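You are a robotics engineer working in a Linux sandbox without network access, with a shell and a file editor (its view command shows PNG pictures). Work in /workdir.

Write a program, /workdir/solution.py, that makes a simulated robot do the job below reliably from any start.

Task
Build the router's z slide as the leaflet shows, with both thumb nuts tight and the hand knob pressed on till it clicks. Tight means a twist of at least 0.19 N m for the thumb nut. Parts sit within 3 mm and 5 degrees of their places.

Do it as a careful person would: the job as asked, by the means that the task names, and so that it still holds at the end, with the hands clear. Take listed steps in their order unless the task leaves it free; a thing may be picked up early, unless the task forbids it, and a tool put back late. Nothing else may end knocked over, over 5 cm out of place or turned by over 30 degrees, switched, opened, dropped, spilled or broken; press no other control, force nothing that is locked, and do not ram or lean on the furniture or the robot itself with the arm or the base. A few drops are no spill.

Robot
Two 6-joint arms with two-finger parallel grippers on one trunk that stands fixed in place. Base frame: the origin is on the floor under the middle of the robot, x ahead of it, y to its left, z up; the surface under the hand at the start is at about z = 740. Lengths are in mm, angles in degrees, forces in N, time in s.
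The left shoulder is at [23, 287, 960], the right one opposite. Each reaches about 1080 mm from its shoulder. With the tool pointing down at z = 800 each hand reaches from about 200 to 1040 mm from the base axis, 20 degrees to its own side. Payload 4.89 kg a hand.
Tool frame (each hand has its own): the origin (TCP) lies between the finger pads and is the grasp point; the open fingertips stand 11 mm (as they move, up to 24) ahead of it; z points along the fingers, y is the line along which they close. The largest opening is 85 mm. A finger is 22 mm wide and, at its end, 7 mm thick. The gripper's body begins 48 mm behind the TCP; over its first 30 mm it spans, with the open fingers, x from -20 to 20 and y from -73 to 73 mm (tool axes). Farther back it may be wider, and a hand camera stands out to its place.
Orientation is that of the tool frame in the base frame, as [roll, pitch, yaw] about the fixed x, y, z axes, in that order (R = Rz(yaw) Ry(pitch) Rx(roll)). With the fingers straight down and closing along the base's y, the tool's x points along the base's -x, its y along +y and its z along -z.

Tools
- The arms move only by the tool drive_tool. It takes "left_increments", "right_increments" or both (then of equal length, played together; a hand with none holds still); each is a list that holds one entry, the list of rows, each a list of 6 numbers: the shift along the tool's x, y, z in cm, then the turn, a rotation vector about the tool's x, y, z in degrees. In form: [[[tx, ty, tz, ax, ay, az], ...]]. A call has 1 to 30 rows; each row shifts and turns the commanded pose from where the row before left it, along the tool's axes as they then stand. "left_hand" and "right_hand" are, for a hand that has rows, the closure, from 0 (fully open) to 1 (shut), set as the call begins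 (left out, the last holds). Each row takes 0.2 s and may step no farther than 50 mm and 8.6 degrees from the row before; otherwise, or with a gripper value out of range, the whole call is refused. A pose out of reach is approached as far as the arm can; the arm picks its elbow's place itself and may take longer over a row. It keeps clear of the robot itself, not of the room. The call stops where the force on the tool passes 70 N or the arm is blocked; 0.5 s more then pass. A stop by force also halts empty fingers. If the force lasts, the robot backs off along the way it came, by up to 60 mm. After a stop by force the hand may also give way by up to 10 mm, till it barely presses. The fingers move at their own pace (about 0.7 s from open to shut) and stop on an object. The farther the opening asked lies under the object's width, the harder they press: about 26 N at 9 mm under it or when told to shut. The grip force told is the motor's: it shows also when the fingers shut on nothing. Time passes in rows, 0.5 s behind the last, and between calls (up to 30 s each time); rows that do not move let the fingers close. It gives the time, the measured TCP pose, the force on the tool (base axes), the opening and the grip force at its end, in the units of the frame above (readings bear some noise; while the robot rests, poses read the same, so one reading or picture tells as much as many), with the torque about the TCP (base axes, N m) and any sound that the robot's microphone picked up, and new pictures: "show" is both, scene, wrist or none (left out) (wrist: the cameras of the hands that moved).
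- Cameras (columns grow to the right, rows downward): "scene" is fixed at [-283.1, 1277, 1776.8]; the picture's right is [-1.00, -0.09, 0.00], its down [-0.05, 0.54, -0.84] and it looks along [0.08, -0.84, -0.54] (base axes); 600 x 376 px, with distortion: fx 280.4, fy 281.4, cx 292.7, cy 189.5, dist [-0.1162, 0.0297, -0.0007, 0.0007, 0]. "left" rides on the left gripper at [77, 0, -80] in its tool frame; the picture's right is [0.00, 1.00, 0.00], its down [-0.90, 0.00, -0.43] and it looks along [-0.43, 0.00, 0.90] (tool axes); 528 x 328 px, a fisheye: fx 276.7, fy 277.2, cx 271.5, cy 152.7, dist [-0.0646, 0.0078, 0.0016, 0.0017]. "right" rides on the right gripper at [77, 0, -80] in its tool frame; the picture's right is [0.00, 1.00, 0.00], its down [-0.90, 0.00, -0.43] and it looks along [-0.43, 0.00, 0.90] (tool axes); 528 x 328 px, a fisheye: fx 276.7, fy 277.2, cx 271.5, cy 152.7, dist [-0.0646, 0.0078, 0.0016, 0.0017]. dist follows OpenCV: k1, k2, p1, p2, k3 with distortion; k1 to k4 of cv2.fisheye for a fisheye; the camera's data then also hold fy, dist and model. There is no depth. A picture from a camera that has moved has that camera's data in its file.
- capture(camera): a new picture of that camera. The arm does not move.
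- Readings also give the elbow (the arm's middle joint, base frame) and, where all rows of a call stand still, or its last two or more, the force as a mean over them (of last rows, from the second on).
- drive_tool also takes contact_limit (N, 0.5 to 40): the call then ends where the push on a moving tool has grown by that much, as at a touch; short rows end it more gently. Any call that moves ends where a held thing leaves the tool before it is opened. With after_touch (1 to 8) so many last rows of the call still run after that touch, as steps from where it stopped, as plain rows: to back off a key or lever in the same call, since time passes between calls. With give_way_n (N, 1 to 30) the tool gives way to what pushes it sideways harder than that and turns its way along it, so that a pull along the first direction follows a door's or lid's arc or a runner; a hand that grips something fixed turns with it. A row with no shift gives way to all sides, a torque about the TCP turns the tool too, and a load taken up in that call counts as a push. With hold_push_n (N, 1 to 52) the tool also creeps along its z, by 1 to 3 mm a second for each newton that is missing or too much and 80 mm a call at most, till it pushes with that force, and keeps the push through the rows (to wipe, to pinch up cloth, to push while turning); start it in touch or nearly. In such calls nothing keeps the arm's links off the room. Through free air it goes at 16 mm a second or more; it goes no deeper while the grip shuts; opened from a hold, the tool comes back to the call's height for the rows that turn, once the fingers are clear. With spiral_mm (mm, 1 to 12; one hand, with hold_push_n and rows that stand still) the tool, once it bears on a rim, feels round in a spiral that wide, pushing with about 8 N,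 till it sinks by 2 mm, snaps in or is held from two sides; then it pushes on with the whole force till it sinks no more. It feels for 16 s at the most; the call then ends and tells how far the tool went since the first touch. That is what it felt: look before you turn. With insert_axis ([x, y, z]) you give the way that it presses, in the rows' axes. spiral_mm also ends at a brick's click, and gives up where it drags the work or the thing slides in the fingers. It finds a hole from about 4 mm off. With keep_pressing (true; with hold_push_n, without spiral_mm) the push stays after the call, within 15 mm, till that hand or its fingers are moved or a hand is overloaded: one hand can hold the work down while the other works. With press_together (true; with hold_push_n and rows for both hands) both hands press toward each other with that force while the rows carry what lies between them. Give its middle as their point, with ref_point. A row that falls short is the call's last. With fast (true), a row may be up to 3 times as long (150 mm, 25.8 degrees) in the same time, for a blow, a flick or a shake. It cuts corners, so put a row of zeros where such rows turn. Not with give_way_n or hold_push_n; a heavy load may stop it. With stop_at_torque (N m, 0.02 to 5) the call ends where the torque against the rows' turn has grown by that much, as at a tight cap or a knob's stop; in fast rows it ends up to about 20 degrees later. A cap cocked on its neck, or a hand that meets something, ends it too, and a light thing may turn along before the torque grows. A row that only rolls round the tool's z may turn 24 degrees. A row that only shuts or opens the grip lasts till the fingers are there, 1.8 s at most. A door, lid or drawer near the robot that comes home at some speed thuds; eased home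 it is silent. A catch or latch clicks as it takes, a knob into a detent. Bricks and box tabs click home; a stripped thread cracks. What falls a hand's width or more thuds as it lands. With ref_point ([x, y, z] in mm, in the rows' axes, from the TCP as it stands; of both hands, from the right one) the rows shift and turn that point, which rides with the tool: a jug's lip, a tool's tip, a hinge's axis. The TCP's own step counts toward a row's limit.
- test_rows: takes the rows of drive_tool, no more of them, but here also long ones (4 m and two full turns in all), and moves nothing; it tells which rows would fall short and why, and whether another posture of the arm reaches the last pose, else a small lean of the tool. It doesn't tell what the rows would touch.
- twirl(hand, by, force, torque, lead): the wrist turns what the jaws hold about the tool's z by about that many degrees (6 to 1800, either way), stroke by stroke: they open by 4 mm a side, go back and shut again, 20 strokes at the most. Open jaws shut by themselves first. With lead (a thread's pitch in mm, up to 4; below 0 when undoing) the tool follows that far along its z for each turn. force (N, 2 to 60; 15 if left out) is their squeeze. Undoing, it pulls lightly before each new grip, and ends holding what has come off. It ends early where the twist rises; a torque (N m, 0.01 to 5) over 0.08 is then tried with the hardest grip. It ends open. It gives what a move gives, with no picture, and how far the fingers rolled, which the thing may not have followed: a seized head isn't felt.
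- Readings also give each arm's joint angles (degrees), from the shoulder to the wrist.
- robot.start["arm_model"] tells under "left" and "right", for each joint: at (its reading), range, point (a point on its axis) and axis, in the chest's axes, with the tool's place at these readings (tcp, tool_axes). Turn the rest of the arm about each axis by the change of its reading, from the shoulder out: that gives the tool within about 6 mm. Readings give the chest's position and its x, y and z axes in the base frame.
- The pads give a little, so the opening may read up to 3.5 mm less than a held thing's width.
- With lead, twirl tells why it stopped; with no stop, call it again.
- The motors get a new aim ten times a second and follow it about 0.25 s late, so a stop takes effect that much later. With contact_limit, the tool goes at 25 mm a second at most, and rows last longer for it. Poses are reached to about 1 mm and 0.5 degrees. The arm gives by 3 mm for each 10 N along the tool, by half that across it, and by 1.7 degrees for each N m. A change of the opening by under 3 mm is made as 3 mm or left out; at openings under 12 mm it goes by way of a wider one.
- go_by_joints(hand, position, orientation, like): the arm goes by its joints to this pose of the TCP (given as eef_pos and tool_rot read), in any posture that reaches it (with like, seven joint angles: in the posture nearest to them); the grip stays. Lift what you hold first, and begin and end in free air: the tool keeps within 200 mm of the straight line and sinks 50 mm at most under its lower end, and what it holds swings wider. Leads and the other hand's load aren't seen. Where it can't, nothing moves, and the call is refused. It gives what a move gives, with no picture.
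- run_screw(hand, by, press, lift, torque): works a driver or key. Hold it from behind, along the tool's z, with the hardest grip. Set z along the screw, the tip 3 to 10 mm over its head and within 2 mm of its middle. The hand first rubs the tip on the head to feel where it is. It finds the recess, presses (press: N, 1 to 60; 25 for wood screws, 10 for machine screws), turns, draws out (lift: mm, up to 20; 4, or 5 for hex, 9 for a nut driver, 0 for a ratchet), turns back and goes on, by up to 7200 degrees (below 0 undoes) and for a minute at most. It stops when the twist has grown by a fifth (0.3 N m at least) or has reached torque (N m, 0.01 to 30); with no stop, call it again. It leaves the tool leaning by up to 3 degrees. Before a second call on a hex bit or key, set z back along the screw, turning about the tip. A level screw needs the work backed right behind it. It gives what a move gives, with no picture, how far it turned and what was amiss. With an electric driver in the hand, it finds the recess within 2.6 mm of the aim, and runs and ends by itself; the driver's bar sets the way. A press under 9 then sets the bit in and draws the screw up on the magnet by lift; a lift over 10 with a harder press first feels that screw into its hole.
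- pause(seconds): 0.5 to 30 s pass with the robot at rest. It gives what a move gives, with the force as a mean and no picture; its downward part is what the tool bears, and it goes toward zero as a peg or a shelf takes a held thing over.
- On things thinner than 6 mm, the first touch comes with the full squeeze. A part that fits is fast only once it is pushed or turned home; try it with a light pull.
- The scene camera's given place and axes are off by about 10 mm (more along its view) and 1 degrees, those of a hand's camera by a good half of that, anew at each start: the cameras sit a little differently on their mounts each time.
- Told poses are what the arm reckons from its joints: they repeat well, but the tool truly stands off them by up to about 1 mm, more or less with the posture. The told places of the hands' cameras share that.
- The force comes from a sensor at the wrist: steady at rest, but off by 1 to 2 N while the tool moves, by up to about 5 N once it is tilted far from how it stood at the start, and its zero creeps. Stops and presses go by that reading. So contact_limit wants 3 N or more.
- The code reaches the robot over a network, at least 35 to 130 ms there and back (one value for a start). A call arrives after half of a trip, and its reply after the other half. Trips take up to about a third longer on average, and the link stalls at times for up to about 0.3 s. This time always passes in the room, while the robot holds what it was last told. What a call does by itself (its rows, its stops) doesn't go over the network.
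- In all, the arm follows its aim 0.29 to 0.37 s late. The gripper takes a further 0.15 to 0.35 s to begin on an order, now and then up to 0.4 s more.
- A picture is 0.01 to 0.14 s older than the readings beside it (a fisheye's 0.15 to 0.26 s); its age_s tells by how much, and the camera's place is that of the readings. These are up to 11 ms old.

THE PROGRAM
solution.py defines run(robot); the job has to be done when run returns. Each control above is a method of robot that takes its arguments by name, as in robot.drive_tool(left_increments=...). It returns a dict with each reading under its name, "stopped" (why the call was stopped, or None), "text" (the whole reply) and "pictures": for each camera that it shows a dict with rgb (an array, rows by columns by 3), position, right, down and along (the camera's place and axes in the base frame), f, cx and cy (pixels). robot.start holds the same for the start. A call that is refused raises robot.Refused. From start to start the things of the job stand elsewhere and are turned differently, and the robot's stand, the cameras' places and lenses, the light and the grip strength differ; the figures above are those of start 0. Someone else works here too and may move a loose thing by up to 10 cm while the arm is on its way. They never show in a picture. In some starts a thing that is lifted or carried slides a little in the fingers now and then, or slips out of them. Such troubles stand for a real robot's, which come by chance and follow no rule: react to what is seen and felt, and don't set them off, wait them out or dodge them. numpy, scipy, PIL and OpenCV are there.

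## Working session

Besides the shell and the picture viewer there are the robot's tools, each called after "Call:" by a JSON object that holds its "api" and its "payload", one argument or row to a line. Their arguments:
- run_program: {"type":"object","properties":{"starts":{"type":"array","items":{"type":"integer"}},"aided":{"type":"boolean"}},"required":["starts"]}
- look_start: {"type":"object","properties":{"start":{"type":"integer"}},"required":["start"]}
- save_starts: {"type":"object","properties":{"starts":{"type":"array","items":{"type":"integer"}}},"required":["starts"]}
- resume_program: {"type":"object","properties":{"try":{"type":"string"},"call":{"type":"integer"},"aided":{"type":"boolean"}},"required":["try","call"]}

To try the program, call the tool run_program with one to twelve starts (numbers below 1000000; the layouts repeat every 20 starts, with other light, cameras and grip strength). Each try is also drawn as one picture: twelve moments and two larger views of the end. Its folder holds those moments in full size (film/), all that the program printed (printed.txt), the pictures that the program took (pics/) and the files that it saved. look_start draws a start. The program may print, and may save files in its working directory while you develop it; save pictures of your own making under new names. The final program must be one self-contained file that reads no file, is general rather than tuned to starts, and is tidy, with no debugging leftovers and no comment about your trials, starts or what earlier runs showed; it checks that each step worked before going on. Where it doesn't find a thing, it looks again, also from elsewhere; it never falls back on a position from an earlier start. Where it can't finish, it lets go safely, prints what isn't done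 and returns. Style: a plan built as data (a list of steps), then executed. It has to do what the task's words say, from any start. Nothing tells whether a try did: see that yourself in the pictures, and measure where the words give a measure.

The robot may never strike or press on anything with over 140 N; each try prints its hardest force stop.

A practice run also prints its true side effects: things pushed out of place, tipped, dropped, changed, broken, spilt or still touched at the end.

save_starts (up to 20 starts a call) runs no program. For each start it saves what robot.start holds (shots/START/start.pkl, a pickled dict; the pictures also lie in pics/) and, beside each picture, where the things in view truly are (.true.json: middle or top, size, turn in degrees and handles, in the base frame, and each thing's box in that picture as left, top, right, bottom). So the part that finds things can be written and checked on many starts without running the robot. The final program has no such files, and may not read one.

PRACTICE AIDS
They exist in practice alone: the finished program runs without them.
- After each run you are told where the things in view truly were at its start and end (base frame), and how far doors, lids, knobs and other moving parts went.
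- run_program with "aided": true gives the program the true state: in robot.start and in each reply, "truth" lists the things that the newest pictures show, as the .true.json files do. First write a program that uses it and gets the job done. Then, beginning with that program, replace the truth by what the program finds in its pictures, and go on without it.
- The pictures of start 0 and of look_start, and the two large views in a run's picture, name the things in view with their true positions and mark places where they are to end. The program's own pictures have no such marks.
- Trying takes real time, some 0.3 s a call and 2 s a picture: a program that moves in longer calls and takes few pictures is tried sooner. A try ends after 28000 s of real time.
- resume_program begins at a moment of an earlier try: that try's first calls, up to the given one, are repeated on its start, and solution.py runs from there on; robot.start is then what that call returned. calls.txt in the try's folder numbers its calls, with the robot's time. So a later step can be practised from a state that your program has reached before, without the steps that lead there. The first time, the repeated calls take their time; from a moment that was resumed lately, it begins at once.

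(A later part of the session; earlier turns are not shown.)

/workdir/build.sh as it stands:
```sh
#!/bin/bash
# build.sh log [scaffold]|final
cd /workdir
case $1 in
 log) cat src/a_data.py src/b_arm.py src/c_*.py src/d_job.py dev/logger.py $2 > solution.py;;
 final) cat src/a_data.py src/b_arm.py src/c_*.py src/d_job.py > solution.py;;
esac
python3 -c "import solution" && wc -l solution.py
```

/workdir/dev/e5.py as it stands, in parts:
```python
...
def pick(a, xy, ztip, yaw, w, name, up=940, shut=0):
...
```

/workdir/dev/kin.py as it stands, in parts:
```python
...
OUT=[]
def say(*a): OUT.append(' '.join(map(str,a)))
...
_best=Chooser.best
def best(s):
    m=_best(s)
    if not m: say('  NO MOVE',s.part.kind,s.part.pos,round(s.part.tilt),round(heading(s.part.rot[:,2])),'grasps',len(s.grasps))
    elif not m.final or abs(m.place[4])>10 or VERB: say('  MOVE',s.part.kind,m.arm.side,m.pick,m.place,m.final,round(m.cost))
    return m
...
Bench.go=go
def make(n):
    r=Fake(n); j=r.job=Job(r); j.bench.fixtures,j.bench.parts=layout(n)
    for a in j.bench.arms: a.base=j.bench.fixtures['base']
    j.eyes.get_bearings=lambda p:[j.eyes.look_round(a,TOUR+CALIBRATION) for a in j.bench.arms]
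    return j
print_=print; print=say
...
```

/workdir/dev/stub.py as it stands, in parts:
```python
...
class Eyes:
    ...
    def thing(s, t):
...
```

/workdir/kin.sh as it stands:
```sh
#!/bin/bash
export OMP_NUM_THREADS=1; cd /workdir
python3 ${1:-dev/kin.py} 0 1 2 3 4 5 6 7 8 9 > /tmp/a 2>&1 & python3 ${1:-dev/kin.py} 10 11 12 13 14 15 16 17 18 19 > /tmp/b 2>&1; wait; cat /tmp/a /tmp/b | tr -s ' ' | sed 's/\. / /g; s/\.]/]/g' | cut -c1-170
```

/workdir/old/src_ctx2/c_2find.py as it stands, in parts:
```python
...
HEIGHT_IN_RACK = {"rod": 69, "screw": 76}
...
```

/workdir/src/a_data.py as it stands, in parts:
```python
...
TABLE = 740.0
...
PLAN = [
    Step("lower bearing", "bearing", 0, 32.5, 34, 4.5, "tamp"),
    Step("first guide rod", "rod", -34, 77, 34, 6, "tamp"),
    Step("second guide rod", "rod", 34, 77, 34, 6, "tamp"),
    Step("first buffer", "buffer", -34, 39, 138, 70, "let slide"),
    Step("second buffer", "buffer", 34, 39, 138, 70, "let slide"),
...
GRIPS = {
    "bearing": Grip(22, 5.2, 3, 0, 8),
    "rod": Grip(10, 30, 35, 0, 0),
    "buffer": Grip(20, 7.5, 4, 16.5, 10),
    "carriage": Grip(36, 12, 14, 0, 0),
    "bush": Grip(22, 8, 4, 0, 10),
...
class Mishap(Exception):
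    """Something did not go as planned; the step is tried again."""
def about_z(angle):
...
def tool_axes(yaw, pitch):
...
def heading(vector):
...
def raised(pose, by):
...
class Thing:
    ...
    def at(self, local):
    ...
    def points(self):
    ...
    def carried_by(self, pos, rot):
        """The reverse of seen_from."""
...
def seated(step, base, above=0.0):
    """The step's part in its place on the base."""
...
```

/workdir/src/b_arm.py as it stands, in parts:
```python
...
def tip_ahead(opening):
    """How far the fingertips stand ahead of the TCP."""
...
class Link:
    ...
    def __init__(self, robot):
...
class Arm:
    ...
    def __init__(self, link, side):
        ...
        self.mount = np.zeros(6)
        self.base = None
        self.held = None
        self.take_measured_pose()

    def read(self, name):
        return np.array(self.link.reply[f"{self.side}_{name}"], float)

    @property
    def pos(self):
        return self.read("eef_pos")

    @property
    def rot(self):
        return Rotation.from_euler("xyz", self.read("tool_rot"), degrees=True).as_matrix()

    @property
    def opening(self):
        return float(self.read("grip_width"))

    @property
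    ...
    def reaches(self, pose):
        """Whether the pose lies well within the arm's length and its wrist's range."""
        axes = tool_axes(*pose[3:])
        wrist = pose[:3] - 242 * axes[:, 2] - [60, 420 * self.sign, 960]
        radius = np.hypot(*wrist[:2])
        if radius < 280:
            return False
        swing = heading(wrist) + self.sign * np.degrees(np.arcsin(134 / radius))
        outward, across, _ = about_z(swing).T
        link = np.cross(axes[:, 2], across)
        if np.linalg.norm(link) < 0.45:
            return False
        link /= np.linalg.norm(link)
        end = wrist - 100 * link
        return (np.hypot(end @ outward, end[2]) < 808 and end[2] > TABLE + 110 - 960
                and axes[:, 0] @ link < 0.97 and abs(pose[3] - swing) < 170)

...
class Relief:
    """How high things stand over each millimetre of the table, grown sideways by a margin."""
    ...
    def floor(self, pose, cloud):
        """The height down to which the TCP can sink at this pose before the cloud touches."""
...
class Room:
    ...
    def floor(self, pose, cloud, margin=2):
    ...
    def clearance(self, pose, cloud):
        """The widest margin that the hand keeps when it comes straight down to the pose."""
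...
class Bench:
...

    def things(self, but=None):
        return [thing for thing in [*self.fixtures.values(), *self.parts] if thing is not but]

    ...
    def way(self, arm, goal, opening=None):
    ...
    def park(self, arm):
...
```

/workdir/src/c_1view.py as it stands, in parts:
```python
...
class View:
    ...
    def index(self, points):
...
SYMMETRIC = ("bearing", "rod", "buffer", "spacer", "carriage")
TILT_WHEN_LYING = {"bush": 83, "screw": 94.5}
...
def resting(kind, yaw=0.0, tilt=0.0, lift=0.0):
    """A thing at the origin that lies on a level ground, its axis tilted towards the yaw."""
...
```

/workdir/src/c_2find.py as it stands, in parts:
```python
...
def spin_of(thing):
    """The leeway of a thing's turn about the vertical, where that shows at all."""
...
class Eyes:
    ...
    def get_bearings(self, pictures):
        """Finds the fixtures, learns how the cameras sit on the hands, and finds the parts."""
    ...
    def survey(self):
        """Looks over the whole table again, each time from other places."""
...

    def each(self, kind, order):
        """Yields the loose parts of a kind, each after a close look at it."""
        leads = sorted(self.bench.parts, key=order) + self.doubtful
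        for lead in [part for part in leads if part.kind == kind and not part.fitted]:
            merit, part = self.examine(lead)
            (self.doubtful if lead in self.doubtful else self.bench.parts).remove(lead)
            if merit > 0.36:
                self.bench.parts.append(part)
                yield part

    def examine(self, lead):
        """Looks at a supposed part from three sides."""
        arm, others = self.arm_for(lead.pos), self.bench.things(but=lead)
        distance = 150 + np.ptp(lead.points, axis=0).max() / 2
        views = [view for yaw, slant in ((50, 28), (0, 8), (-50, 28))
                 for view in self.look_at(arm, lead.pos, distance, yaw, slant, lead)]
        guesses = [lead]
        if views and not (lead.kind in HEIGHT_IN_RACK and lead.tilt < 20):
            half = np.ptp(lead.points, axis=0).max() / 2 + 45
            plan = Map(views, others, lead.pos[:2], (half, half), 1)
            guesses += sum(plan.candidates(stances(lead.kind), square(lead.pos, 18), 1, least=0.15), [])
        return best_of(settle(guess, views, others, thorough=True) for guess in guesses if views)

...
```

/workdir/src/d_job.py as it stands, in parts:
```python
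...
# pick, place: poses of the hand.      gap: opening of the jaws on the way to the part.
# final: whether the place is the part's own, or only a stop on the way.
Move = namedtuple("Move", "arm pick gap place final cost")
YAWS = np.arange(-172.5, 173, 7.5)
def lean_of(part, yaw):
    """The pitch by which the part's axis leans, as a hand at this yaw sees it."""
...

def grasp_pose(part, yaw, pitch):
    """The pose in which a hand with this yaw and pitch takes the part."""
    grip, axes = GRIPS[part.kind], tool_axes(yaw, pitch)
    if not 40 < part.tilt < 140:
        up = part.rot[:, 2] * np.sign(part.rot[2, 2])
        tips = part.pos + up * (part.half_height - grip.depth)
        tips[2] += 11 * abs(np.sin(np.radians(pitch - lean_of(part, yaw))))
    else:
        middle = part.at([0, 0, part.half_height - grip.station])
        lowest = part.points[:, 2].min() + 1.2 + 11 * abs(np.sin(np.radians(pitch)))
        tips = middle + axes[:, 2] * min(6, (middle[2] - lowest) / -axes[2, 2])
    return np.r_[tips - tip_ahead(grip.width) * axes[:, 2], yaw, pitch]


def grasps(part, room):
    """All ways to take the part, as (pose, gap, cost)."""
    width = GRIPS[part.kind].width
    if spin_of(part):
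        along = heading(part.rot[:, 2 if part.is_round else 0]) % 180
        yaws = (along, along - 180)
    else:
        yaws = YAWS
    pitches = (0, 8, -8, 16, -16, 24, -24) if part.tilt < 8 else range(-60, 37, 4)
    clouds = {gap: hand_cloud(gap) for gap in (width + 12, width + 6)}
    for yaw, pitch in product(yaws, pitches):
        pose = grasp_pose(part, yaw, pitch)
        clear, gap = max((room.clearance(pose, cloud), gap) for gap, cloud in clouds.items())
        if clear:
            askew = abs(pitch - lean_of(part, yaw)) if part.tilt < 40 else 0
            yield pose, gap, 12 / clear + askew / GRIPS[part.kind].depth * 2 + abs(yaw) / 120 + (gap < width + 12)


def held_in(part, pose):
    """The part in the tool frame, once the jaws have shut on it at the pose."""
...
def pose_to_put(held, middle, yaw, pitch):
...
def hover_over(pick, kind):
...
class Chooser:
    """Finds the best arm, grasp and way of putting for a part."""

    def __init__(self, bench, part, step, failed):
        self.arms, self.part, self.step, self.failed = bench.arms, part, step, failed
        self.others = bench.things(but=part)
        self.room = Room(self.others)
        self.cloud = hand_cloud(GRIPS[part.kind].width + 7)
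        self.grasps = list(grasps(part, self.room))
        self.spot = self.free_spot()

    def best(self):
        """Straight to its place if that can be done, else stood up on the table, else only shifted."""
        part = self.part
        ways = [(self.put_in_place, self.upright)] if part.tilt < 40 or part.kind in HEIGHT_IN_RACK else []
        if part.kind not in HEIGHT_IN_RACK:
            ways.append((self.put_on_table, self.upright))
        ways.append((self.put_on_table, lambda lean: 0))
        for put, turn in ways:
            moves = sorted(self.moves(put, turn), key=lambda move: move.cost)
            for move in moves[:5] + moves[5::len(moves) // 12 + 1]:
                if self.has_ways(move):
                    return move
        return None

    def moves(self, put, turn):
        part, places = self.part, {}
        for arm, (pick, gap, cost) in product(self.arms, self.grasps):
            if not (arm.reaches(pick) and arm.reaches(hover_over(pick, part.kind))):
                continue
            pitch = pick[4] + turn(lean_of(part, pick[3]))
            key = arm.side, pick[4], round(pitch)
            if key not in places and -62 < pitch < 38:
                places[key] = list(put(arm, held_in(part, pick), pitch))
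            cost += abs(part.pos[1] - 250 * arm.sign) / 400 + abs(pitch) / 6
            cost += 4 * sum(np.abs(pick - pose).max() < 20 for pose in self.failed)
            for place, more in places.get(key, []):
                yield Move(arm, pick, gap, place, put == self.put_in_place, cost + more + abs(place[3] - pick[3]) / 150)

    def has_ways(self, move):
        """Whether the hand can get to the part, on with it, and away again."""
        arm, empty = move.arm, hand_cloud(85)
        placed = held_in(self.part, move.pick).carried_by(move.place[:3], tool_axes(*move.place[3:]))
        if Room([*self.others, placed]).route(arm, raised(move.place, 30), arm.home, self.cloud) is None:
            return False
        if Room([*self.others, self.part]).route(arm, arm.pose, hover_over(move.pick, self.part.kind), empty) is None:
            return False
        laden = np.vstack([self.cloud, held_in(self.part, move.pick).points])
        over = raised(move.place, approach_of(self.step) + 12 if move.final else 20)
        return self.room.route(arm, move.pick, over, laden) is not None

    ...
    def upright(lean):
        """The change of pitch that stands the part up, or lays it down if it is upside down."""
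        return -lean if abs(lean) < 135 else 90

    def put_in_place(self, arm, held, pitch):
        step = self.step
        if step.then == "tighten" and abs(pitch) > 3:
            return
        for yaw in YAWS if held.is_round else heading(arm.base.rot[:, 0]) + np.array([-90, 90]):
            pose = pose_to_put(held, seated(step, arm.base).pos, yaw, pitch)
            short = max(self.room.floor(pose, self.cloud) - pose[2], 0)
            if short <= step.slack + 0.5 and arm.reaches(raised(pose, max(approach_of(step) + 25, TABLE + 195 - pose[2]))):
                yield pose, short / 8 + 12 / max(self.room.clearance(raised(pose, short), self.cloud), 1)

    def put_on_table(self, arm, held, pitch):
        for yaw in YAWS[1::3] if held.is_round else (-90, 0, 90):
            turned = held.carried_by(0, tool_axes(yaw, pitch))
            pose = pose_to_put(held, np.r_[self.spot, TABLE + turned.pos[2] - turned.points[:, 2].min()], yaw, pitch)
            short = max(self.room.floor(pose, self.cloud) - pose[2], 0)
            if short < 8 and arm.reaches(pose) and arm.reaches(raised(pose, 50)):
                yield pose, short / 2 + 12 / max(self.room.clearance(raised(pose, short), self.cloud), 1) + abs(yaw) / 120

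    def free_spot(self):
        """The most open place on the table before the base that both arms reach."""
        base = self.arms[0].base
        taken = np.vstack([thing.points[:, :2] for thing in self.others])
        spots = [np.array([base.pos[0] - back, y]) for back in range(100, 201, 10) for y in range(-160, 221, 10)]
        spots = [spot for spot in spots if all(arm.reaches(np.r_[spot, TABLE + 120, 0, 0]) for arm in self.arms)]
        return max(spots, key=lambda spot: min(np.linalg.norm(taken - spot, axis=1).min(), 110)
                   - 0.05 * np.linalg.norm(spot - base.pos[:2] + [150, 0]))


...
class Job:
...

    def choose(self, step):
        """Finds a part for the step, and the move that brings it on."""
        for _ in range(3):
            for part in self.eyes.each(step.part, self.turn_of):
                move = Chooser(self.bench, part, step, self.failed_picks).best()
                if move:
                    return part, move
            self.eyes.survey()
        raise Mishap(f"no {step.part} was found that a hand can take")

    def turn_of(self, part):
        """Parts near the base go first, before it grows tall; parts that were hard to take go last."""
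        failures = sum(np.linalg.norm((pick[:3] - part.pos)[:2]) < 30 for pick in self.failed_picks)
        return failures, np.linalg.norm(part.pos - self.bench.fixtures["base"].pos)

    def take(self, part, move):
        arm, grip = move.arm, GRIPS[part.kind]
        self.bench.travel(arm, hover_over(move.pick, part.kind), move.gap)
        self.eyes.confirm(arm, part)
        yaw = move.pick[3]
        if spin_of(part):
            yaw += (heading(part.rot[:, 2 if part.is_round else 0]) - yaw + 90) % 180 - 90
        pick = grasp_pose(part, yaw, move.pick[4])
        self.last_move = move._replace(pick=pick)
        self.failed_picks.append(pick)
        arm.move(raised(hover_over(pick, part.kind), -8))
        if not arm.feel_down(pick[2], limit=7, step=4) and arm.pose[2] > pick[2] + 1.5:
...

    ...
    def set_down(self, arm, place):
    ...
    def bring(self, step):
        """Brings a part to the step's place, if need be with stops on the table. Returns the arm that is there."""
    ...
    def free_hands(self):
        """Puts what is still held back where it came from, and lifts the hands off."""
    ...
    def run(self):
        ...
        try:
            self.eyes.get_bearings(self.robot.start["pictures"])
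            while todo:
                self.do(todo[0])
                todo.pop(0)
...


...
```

```bash
cd /workdir && python3 - <<'E'
def rep(old,new,n=1):
    global s
    assert s.count(old)==n, (s.count(old),old)
    s=s.replace(old,new)
def cut(a,b): return s[s.index(a):s.index(b,s.index(a))]
s=open('src/d_job.py').read()
rep('''# final: whether the place is the part's own, or only a stop on the way.
Move = namedtuple("Move", "arm pick gap place final cost")''','''# aside: how far off the middle of the pads the part is taken.
# final: whether the place is the part's own, or only a stop on the way.
Move = namedtuple("Move", "arm pick gap aside place final cost")''')
rep("def grasp_pose(part, yaw, pitch):","def grasp_pose(part, yaw, pitch, aside=0):")
rep("    return np.r_[tips - tip_ahead(grip.width) * axes[:, 2], yaw, pitch]","    return np.r_[tips + aside * about_z(yaw)[:, 0] - tip_ahead(grip.width) * axes[:, 2], yaw, pitch]")
rep("as (pose, gap, cost)","as (pose, gap, aside, cost)")
rep('''    for yaw, pitch in product(yaws, pitches):
        pose = grasp_pose(part, yaw, pitch)
''','''    for yaw, pitch, aside in product(yaws, pitches, (0, 5, -5)):
        pose = grasp_pose(part, yaw, pitch, aside)
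''')
rep("yield pose, gap, 12 / clear + askew / GRIPS[part.kind].depth * 2 + abs(yaw) / 120 + (gap < width + 12)","yield pose, gap, aside, (12 / clear + askew / GRIPS[part.kind].depth * 2 + abs(yaw) / 120\n                                     + (gap < width + 12) + abs(aside))")
rep('''    def __init__(self, bench, part, step, failed):
        self.arms, self.part, self.step, self.failed = bench.arms, part, step, failed
        self.others = bench.things(but=part)
''','''    def __init__(self, arms, part, step, others, failed=()):
        self.arms, self.part, self.step, self.others, self.failed = arms, part, step, others, failed
''')
rep('''    def best(self):
        """Straight to its place if that can be done, else stood up on the table, else only shifted."""
        part = self.part
        ways = [(self.put_in_place, self.upright)] if part.tilt < 40 or part.kind in HEIGHT_IN_RACK else []
''','''    def best(self):
        """Straight to its place if that can be done, else stood up on the table, else only shifted."""
        part = self.part
        ways = [(self.put_in_place, self.upright)] if self.step and (part.tilt < 40 or part.kind in HEIGHT_IN_RACK) else []
''')
rep("for arm, (pick, gap, cost) in","for arm, (pick, gap, aside, cost) in")
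rep("key = arm.side, pick[4], round(pitch)","key = arm.side, pick[4], aside, round(pitch)")
rep("yield Move(arm, pick, gap, place,","yield Move(arm, pick, gap, aside, place,")
rep('''        if step.then == "tighten" and abs(pitch) > 3:''','''        if step.then == "tighten" and (abs(pitch) > 3 or abs(held.pos[0]) > 2):''')
rep(cut('    def choose(self','    def turn_of'),'''    def move_for(self, part, step=None):
        return Chooser(self.bench.arms, part, step, self.bench.things(but=part), self.failed_picks).best()

    def choose(self, step):
        """Finds a part for the step, and the move that brings it on; or a loose part that is in its way."""
        for _ in range(3):
            barred = []
            for part in self.eyes.each(step.part, self.turn_of):
                move = self.move_for(part, step)
                if move:
                    return part, move
                barred.append(part)
            for part, other in product(barred, self.bench.loose_parts):
                if other.kind not in (part.kind, *HEIGHT_IN_RACK) and np.linalg.norm(other.pos - part.pos) < 80:
                    other = self.eyes.check_on(other)
                    move = other and self.move_for(other)
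                    if move:
                        return other, move
            self.eyes.survey()
        raise Mishap(f"no {step.part} was found that a hand can take")

    def make_room(self):
        """Moves those parts to an open place that would be hard to get at once the slide has grown."""
        base = self.bench.fixtures["base"]
        for step in {step.part: step for step in PLAN[3:] if step.part not in HEIGHT_IN_RACK}.values():
            done = PLAN[:PLAN.index(step)]
            for part in self.bench.loose_parts:
                if part.kind == step.part and np.linalg.norm(part.pos - base.pos) < 170:
                    left = [thing for thing in self.bench.things(but=part) if thing.kind not in {other.part for other in done}]
                    later = Chooser(self.bench.arms, part, step, left + [seated(other, base) for other in done]).best()
                    if not (later and later.final):
                        self.shift(part)

    def shift(self, lead):
        try:
            part = self.eyes.check_on(lead)
            move = part and self.move_for(part)
            if move:
                self.take(part, move)
                self.set_down(move.arm, move.place)
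        except Mishap as mishap:
            print(f"Making room: {mishap}")
            self.free_hands()
            self.eyes.survey()

''')
rep("pick = grasp_pose(part, yaw, move.pick[4])","pick = grasp_pose(part, yaw, move.pick[4], move.aside)")
rep('''            self.eyes.get_bearings(self.robot.start["pictures"])
''','''            self.eyes.get_bearings(self.robot.start["pictures"])
            self.make_room()
''')
open('src/d_job.py','w').write(s)
s=open('src/b_arm.py').read()
rep('''    def things(self, but=None):''','''    @property
    def loose_parts(self):
        return [part for part in self.parts if not part.fitted]

    def things(self, but=None):''')
open('src/b_arm.py','w').write(s)
s=open('src/c_2find.py').read()
rep(cut('    def each(self','    def examine'),'''    def each(self, kind, order):
        """Yields the loose parts of a kind, each after a close look at it."""
        leads = sorted(self.bench.loose_parts, key=order) + self.doubtful
        return filter(None, (self.check_on(lead) for lead in leads if lead.kind == kind))

    def check_on(self, lead):
        """Replaces a supposed part by what a close look shows. Returns that, or None."""
        merit, part = self.examine(lead)
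        for things in (self.doubtful, self.bench.parts):
            if lead in things:
                things.remove(lead)
        if merit < 0.36:
            return None
        self.bench.parts.append(part)
        return part

''')
open('src/c_2find.py','w').write(s)
s=open('dev/kin.py').read()
rep("    m=_best(s)\n","    m=_best(s)\n    if sys._getframe(1).f_code.co_name=='make_room': return m\n")
rep("say('  MOVE',","say('  MOVE' if s.step else '  SHIFT',")
rep("m.final,round(m.cost))","m.aside,m.final,round(m.cost))")
open('dev/kin.py','w').write(s)
E
./kin.sh | grep -v "^== .* calls [0-9]* s$" -B1 | grep -v '^--'
```

```text
== 0 [795 0] 493 calls 43 s
 SHIFT knob right [870 -14 769 0 0] [595 160 769 -8 0] 0 False 4
== 1 [595 0] 486 calls 46 s
 SHIFT nut right [ 565 -109 768 -90 0] [ 435 -130 768 -8 0] 0 False 9
== 3 [795 50] 495 calls 47 s
 MOVE nut right [ 794 -280 768 -75 0] [605 160 768 -8 0] 0 False 4
== 8 [745 0] 488 calls 47 s
 SHIFT nut left [816 12 768 0 0] [545 -90 768 -8 0] 0 False 4
== 9 [745 100] 502 calls 48 s
 MOVE nut right [ 712 -225 768 82 0] [585 200 768 15 0] 0 False 4
== 10 [845 100] 519 calls 40 s
 SHIFT nut right [924 1 771 22 16] [639 218 770 15 16] 0 False 10
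 MOVE bearing right [ 846 -105 776 0 24] [845 90 797 90 24] 0 True 19
 MOVE buffer right [ 943 -169 768 0 16] [844 60 802 82 16] 0 True 21
 MOVE knob right [ 819 -243 771 8 16] [839 99 924 8 16] 0 True 8
== 13 [745 0] 486 calls 46 s
 SHIFT nut right [670 -40 768 0 0] [545 -40 768 -8 0] 0 False 4
== 15 [745 100] 519 calls 48 s
 SHIFT nut left [816 164 771 0 -24] [644 -51 770 -8 -24] 0 False 13
 SHIFT nut right [751 -15 771 90 16] [ 634 -160 770 15 16] 5 False 18
== 18 [795 0] 478 calls 38 s
 MOVE spacer right [1003 -296 769 0 16] [788 0 911 0 16] 0 True 11
== 19 [745 50] 475 calls 46 s
 MOVE buffer right [752 -69 768 90 16] [745 18 802 -90 16] 5 True 25
```

```bash
cd /workdir && cat > dev/kin2.py <<'E'
__name__='x'; exec(open('/workdir/dev/kin.py').read()); VERB=1
import os
KINDS=os.environ.get('K','rod screw bush buffer nut knob spacer bearing').split(); SHOW=int(os.environ.get('SHOW',0))
for n in map(int,sys.argv[1:]):
    rng=np.random.default_rng(n); line=f'{n}:'
    for kind in KINDS:
        j=make(n); b=j.bench; base=b.fixtures['base']; step=[s for s in PLAN if s.part==kind][-1]
        for a in b.arms: b.park(a)
        for s in PLAN[:PLAN.index(step)+1]:
            b.parts.remove([p for p in b.loose_parts if p.kind==s.part][0])
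            if s is not step: t=seated(s,base); t.fitted=True; b.parts.append(t)
        R=Relief(b.things(),2)
        while 1:
            t=resting(kind,rng.uniform(0,360),180 if kind in('bush','nut','knob') and rng.random()<.5 else TILT_WHEN_LYING.get(kind,90))
            t.pos+=base.pos+[rng.uniform(-200,120),rng.uniform(-200,260),0]
            c=np.round(np.vstack([t.points,np.linspace(t.at([0,0,-t.half_height]),t.at([0,0,t.half_height]))])[:,:2]-Relief.CORNER).astype(int); h=R.map[c[:,0],c[:,1]]
            if np.ptp(h)<1 and h[0]<760: t.pos[2]+=h[0]-TABLE; break
        b.parts.append(t); OUT.clear(); desc=f"{kind} {t.pos-base.pos} T{t.tilt:.0f} H{heading(t.rot[:,2]):.0f}"
        try: j.bring(step); res=sum('MOVE' in o or 'SHIFT' in o for o in OUT); line+=f' {kind} {res}'
        except Mishap as m: line+=f' FAIL({desc} {[o for o in OUT if "NO" in o][-1:]})'; res=9
        if SHOW and res>=SHOW: print_(n,desc); print_('\n'.join(list(dict.fromkeys(OUT))[:5]))
    print_(line)
E
time ./kin.sh dev/kin2.py
```

```text
0: rod 1 screw 1 FAIL(bush [ 8 117 10] T83 H-7 [' NO MOVE bush [803 117 750] 83 -7 grasps 0']) buffer 2 FAIL(nut [-45 209 8] T180 H-171 []) FAIL(knob [-75 210 10] T180 H-
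1: rod 1 screw 1 bush 2 buffer 3 FAIL(nut [73 73 13] T90 H22 []) FAIL(knob [-198 97 10] T180 H170 []) FAIL(spacer [ 67 -70 8] T90 H-101 [' NO MOVE spacer [662 -70 748] 90
2: rod 1 screw 1 bush 2 FAIL(buffer [-65 91 10] T90 H-119 [' NO MOVE buffer [630 91 750] 90 -119 grasps 0']) FAIL(nut [ -75 -114 13] T90 H-12 []) knob 2 spacer 2 bearing 
3: rod 1 screw 1 FAIL(bush [-35 -2 30] T180 H41 []) FAIL(buffer [ 8 120 10] T90 H102 [' NO MOVE buffer [803 170 750] 90 102 grasps 0']) FAIL(nut [112 -63 8] T180 H105 [])
4: rod 1 FAIL(screw [-88 -97 9] T94 H-15 []) FAIL(bush [101 68 10] T83 H-172 []) buffer 2 FAIL(nut [-131 119 8] T180 H-117 []) FAIL(knob [108 207 10] T180 H61 []) FAIL(sp
5: rod 1 screw 1 FAIL(bush [-152 121 18] T180 H-70 []) FAIL(buffer [-124 -193 10] T90 H-178 [' NO MOVE buffer [625 -60 742] 0 -175 grasps 0']) FAIL(nut [ 70 -31 8] T180 H
6: rod 1 screw 1 FAIL(bush [ 1 -144 26] T180 H-54 []) buffer 2 nut 2 FAIL(knob [-27 246 10] T180 H-41 []) FAIL(spacer [ 86 -34 8] T90 H99 [' NO MOVE spacer [435 180 741] 
7: rod 1 screw 1 FAIL(bush [82 35 18] T180 H56 []) buffer 3 nut 2 knob 2 FAIL(spacer [-152 176 8] T90 H116 [' NO MOVE spacer [535 100 741] 0 42 grasps 0']) bearing 2
8: rod 1 screw 1 FAIL(bush [-169 -32 18] T180 H48 []) FAIL(buffer [106 131 10] T90 H19 []) FAIL(nut [-80 31 8] T180 H-4 []) knob 2 FAIL(spacer [ 2 -159 16] T90 H87 [' NO 
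9: rod 1 FAIL(screw [116 254 9] T94 H-78 []) FAIL(bush [-82 79 18] T180 H-28 []) buffer 2 FAIL(nut [-79 87 8] T180 H48 []) FAIL(knob [ 98 151 10] T180 H-78 []) spacer 2 b
10: FAIL(rod [-154 143 5] T90 H-24 []) screw 1 FAIL(bush [-110 79 18] T180 H-174 []) buffer 2 FAIL(nut [-156 -85 8] T180 H94 []) FAIL(knob [116 172 19] T90 H84 []) FAIL(s
11: rod 2 screw 1 FAIL(bush [ 90 121 18] T180 H124 []) buffer 2 FAIL(nut [ 21 -175 16] T180 H-1 []) FAIL(knob [-145 -189 10] T180 H114 []) FAIL(spacer [-137 -172 8] T90 H
12: rod 1 FAIL(screw [-88 -94 9] T94 H65 []) bush 2 buffer 2 FAIL(nut [ 95 205 13] T90 H-119 [' NO MOVE nut [690 205 753] 90 -119 grasps 0']) FAIL(knob [-157 151 10] T180
13: rod 1 screw 1 FAIL(bush [-28 139 10] T83 H-80 []) buffer 2 FAIL(nut [-129 53 8] T180 H-12 []) FAIL(knob [-176 241 10] T180 H-94 []) FAIL(spacer [-54 137 8] T90 H-123 
14: rod 1 screw 1 FAIL(bush [-146 177 18] T180 H69 []) buffer 2 nut 2 FAIL(knob [-127 -166 10] T180 H155 []) spacer 2 FAIL(bearing [-97 14 11] T90 H-19 [])
15: rod 1 FAIL(screw [-50 245 9] T94 H-33 []) bush 2 FAIL(buffer [-121 -35 10] T90 H27 []) FAIL(nut [-135 -182 8] T180 H62 []) FAIL(knob [-66 214 10] T180 H123 []) spacer
16: rod 1 screw 1 bush 2 buffer 2 nut 2 FAIL(knob [108 86 19] T90 H-48 []) FAIL(spacer [-181 121 8] T90 H134 [' NO MOVE spacer [535 0 741] 0 -53 grasps 0']) bearing 2
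17: rod 1 FAIL(screw [-119 78 9] T94 H6 []) bush 2 buffer 3 FAIL(nut [-85 197 8] T180 H144 []) knob 2 FAIL(spacer [-90 84 8] T90 H62 [' NO MOVE spacer [535 150 741] 0 -31
18: rod 1 screw 1 FAIL(bush [-195 -112 18] T180 H-98 []) FAIL(buffer [-128 -176 10] T90 H77 []) FAIL(nut [-123 233 8] T180 H125 []) knob 2 FAIL(spacer [-194 113 8] T90 H1
19: rod 6 screw 1 bush 2 buffer 2 nut 2 FAIL(knob [103 49 19] T90 H16 []) FAIL(spacer [-162 110 8] T90 H-112 [' NO MOVE spacer [585 50 741] 0 102 grasps 0']) bearing 2
real	6m14.680s
user	11m27.302s
sys	0m37.438s
```

```bash
cd /workdir && python3 - <<'E'
def rep(old,new,n=1):
    global s
    assert s.count(old)==n, (s.count(old),old)
    s=s.replace(old,new)
def cut(a,b): return s[s.index(a):s.index(b,s.index(a))]
s=open('src/d_job.py').read()
rep(cut('    def best(self):','    def has_ways'),'''    def best(self):
        """Straight to its place if that can be done, else turned upright on the table, else only shifted."""
        part, ways = self.part, []
        if self.step and (part.tilt < 40 or part.kind in HEIGHT_IN_RACK):
            ways.append((self.put_in_place, self.upright))
        if part.kind not in HEIGHT_IN_RACK:
            ways.append((self.put_on_table, self.upright))
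        if part.tilt > 40:
            ways.append((self.put_on_table, lambda lean: [0]))
        for put, turns in ways:
            moves = sorted(self.moves(put, turns), key=lambda move: move.cost)
            for move in moves[:5] + moves[5::len(moves) // 12 + 1]:
                if self.has_ways(move):
                    return move
        return None

    def moves(self, put, turns):
        part, places = self.part, {}
        for arm, (pick, gap, aside, cost) in product(self.arms, self.grasps):
            if not (arm.reaches(pick) and arm.reaches(hover_over(pick, part.kind))):
                continue
            cost += abs(part.pos[1] - 250 * arm.sign) / 400 + 4 * sum(np.abs(pick - pose).max() < 20 for pose in self.failed)
            for pitch in pick[4] + np.array(turns(lean_of(part, pick[3]))):
                key = arm.side, pick[4], aside, round(pitch), spin_of(part) and round(pick[3] / 180)
                if key not in places and -62 < pitch < 38:
                    places[key] = list(put(arm, held_in(part, pick), pitch))
                for place, more in places.get(key, []):
                    yield Move(arm, pick, gap, aside, place, put == self.put_in_place,
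                               cost + more + abs(pitch) / 6 + abs(place[3] - pick[3]) / 150)

''')
rep('''        """The change of pitch that stands the part up, or lays it down if it is upside down."""
        return -lean if abs(lean) < 135 else 90''','''        """The changes of pitch that stand the part up, or lay it down if it is upside down."""
        return [-lean] if abs(lean) < 135 else [90, -90]''')
rep(cut('    def put_on_table','    def free_spot'),'''    def put_on_table(self, arm, held, pitch):
        """A part that is put down lying is best taken again with its top towards the robot."""
        for yaw in YAWS[1::2] if held.is_round else (-90, 0, 90):
            turned = held.carried_by(0, tool_axes(yaw, pitch))
            pose = pose_to_put(held, np.r_[self.spot, TABLE + turned.pos[2] - turned.points[:, 2].min()], yaw, pitch)
            short = max(self.room.floor(pose, np.vstack([self.cloud, held.points])) - pose[2], 0)
            if short < 9 and arm.reaches(pose) and arm.reaches(raised(pose, 50)):
                yield pose, (short / 2 + 12 / max(self.room.clearance(raised(pose, short), self.cloud), 1)
                             + abs(yaw) / 120 + 30 * (turned.rot[0, 2] + np.sin(np.radians(turned.tilt))))

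''')
rep("range(-60, 37, 4)\n","range(-60, 37, 4)\n")
rep("    pitches = (0, 8, -8, 16, -16, 24, -24) if part.tilt < 8","    pitches = (0, 8, -8, 16, -16, 24, -24) if part.tilt < 8")
rep('''        spots = [np.array([base.pos[0] - back, y]) for back in range(100, 201, 10) for y in range(-160, 221, 10)]''','''        spots = [np.array([base.pos[0] - back, y]) for back in range(100, 201, 10) for y in range(-200, 261, 10)]''')
open('src/d_job.py','w').write(s)
s=open('src/b_arm.py').read()
rep("        if radius < 280:","        if radius < 280 or wrist[0] < 170:")
open('src/b_arm.py','w').write(s)
s=open('src/c_2find.py').read()
rep('''            return None
        self.bench.parts.append(part)
''','''            return None
        if part.kind in SYMMETRIC and part.rot[2, 2] < 0.5 * part.rot[0, 2]:
            part.rot = part.rot * [1, -1, -1]
        self.bench.parts.append(part)
''')
open('src/c_2find.py','w').write(s)
s=open('dev/kin.py').read()
rep("def make(n):",'''_sd=Job.set_down
def sd(s,arm,place):
    _sd(s,arm,place); t=s.bench.parts[-1]; t.pos[2]+=TABLE-t.points[:,2].min()
Job.set_down=sd
def make(n):''')
open('dev/kin.py','w').write(s)
s=open('dev/kin2.py').read()
rep('''f' FAIL({desc} {[o for o in OUT if "NO" in o][-1:]})\'''','''f' FAIL({desc} {"G"+[o for o in OUT if "NO" in o][-1].split()[-1] if any("NO" in o for o in OUT) else "loop"})\'''')
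open('dev/kin2.py','w').write(s)
E
sed -i 's/cut -c1-170/cut -c1-260/' kin.sh; time ./kin.sh dev/kin2.py
```

```text
0: rod 1 screw 1 FAIL(bush [ 8 117 10] T83 H-7 G0) buffer 2 nut 3 knob 3 spacer 2 bearing 4
1: rod 1 screw 1 bush 2 buffer 2 nut 3 knob 3 FAIL(spacer [ 67 -70 8] T90 H-101 G0) FAIL(bearing [ 5 170 11] T90 H77 G0)
2: rod 1 screw 1 bush 2 FAIL(buffer [-65 91 10] T90 H-119 G0) nut 3 knob 2 spacer 2 bearing 2
3: rod 1 screw 1 bush 3 FAIL(buffer [ 8 120 10] T90 H102 G0) nut 3 knob 3 spacer 2 bearing 2
4: rod 1 screw 2 bush 3 buffer 2 nut 3 knob 3 spacer 2 bearing 2
5: rod 1 screw 1 bush 3 buffer 2 nut 3 knob 3 spacer 3 bearing 2
6: rod 1 screw 1 bush 3 buffer 2 nut 2 knob 3 spacer 3 bearing 2
7: rod 1 screw 1 bush 3 buffer 2 nut 2 knob 2 spacer 2 bearing 2
8: rod 1 screw 1 bush 3 buffer 3 nut 3 knob 2 spacer 2 bearing 2
9: rod 1 screw 2 bush 3 buffer 2 nut 3 knob 3 spacer 2 bearing 2
10: rod 1 screw 1 bush 3 buffer 3 nut 3 knob 3 FAIL(spacer [82 -5 8] T90 H-66 G24) bearing 2
11: rod 1 screw 1 bush 3 buffer 2 nut 3 knob 3 spacer 2 bearing 2
12: rod 1 FAIL(screw [-88 -94 9] T94 H65 loop) bush 2 buffer 2 FAIL(nut [ 95 205 13] T90 H-119 G0) knob 3 spacer 2 bearing 2
13: rod 1 screw 1 bush 3 buffer 2 nut 3 knob 3 spacer 2 bearing 2
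14: rod 1 screw 1 bush 3 buffer 2 nut 2 knob 3 spacer 3 bearing 2
15: rod 1 screw 2 bush 2 buffer 2 nut 3 knob 3 spacer 2 bearing 2
16: rod 1 screw 1 bush 2 buffer 2 nut 2 knob 3 spacer 2 bearing 2
17: rod 1 screw 2 bush 2 buffer 3 nut 3 knob 2 spacer 2 bearing 2
18: rod 1 screw 1 bush 3 buffer 2 nut 3 knob 2 spacer 2 bearing 2
19: rod 1 screw 1 bush 2 buffer 2 nut 2 knob 3 spacer 2 bearing 2
real	6m11.710s
user	11m30.152s
sys	0m30.622s
```

```bash
cd /workdir && K="rod screw" SHOW=3 python3 dev/kin2.py 12 | tr -s ' ' | cut -c1-200; ./build.sh log
```

```text
12 screw [-88. -94. 9.] T94 H65
 MOVE screw right [ 519. -69. 765. -115. 0.] [377. -90. 765. 0. 0.] 0 False 8
 MOVE screw right [377. -90. 765. -0. 0.] [377. -90. 765. 0. 0.] 0 False 4
12: rod 1 FAIL(screw [-88. -94. 9.] T94 H65 loop)
1687 solution.py
```

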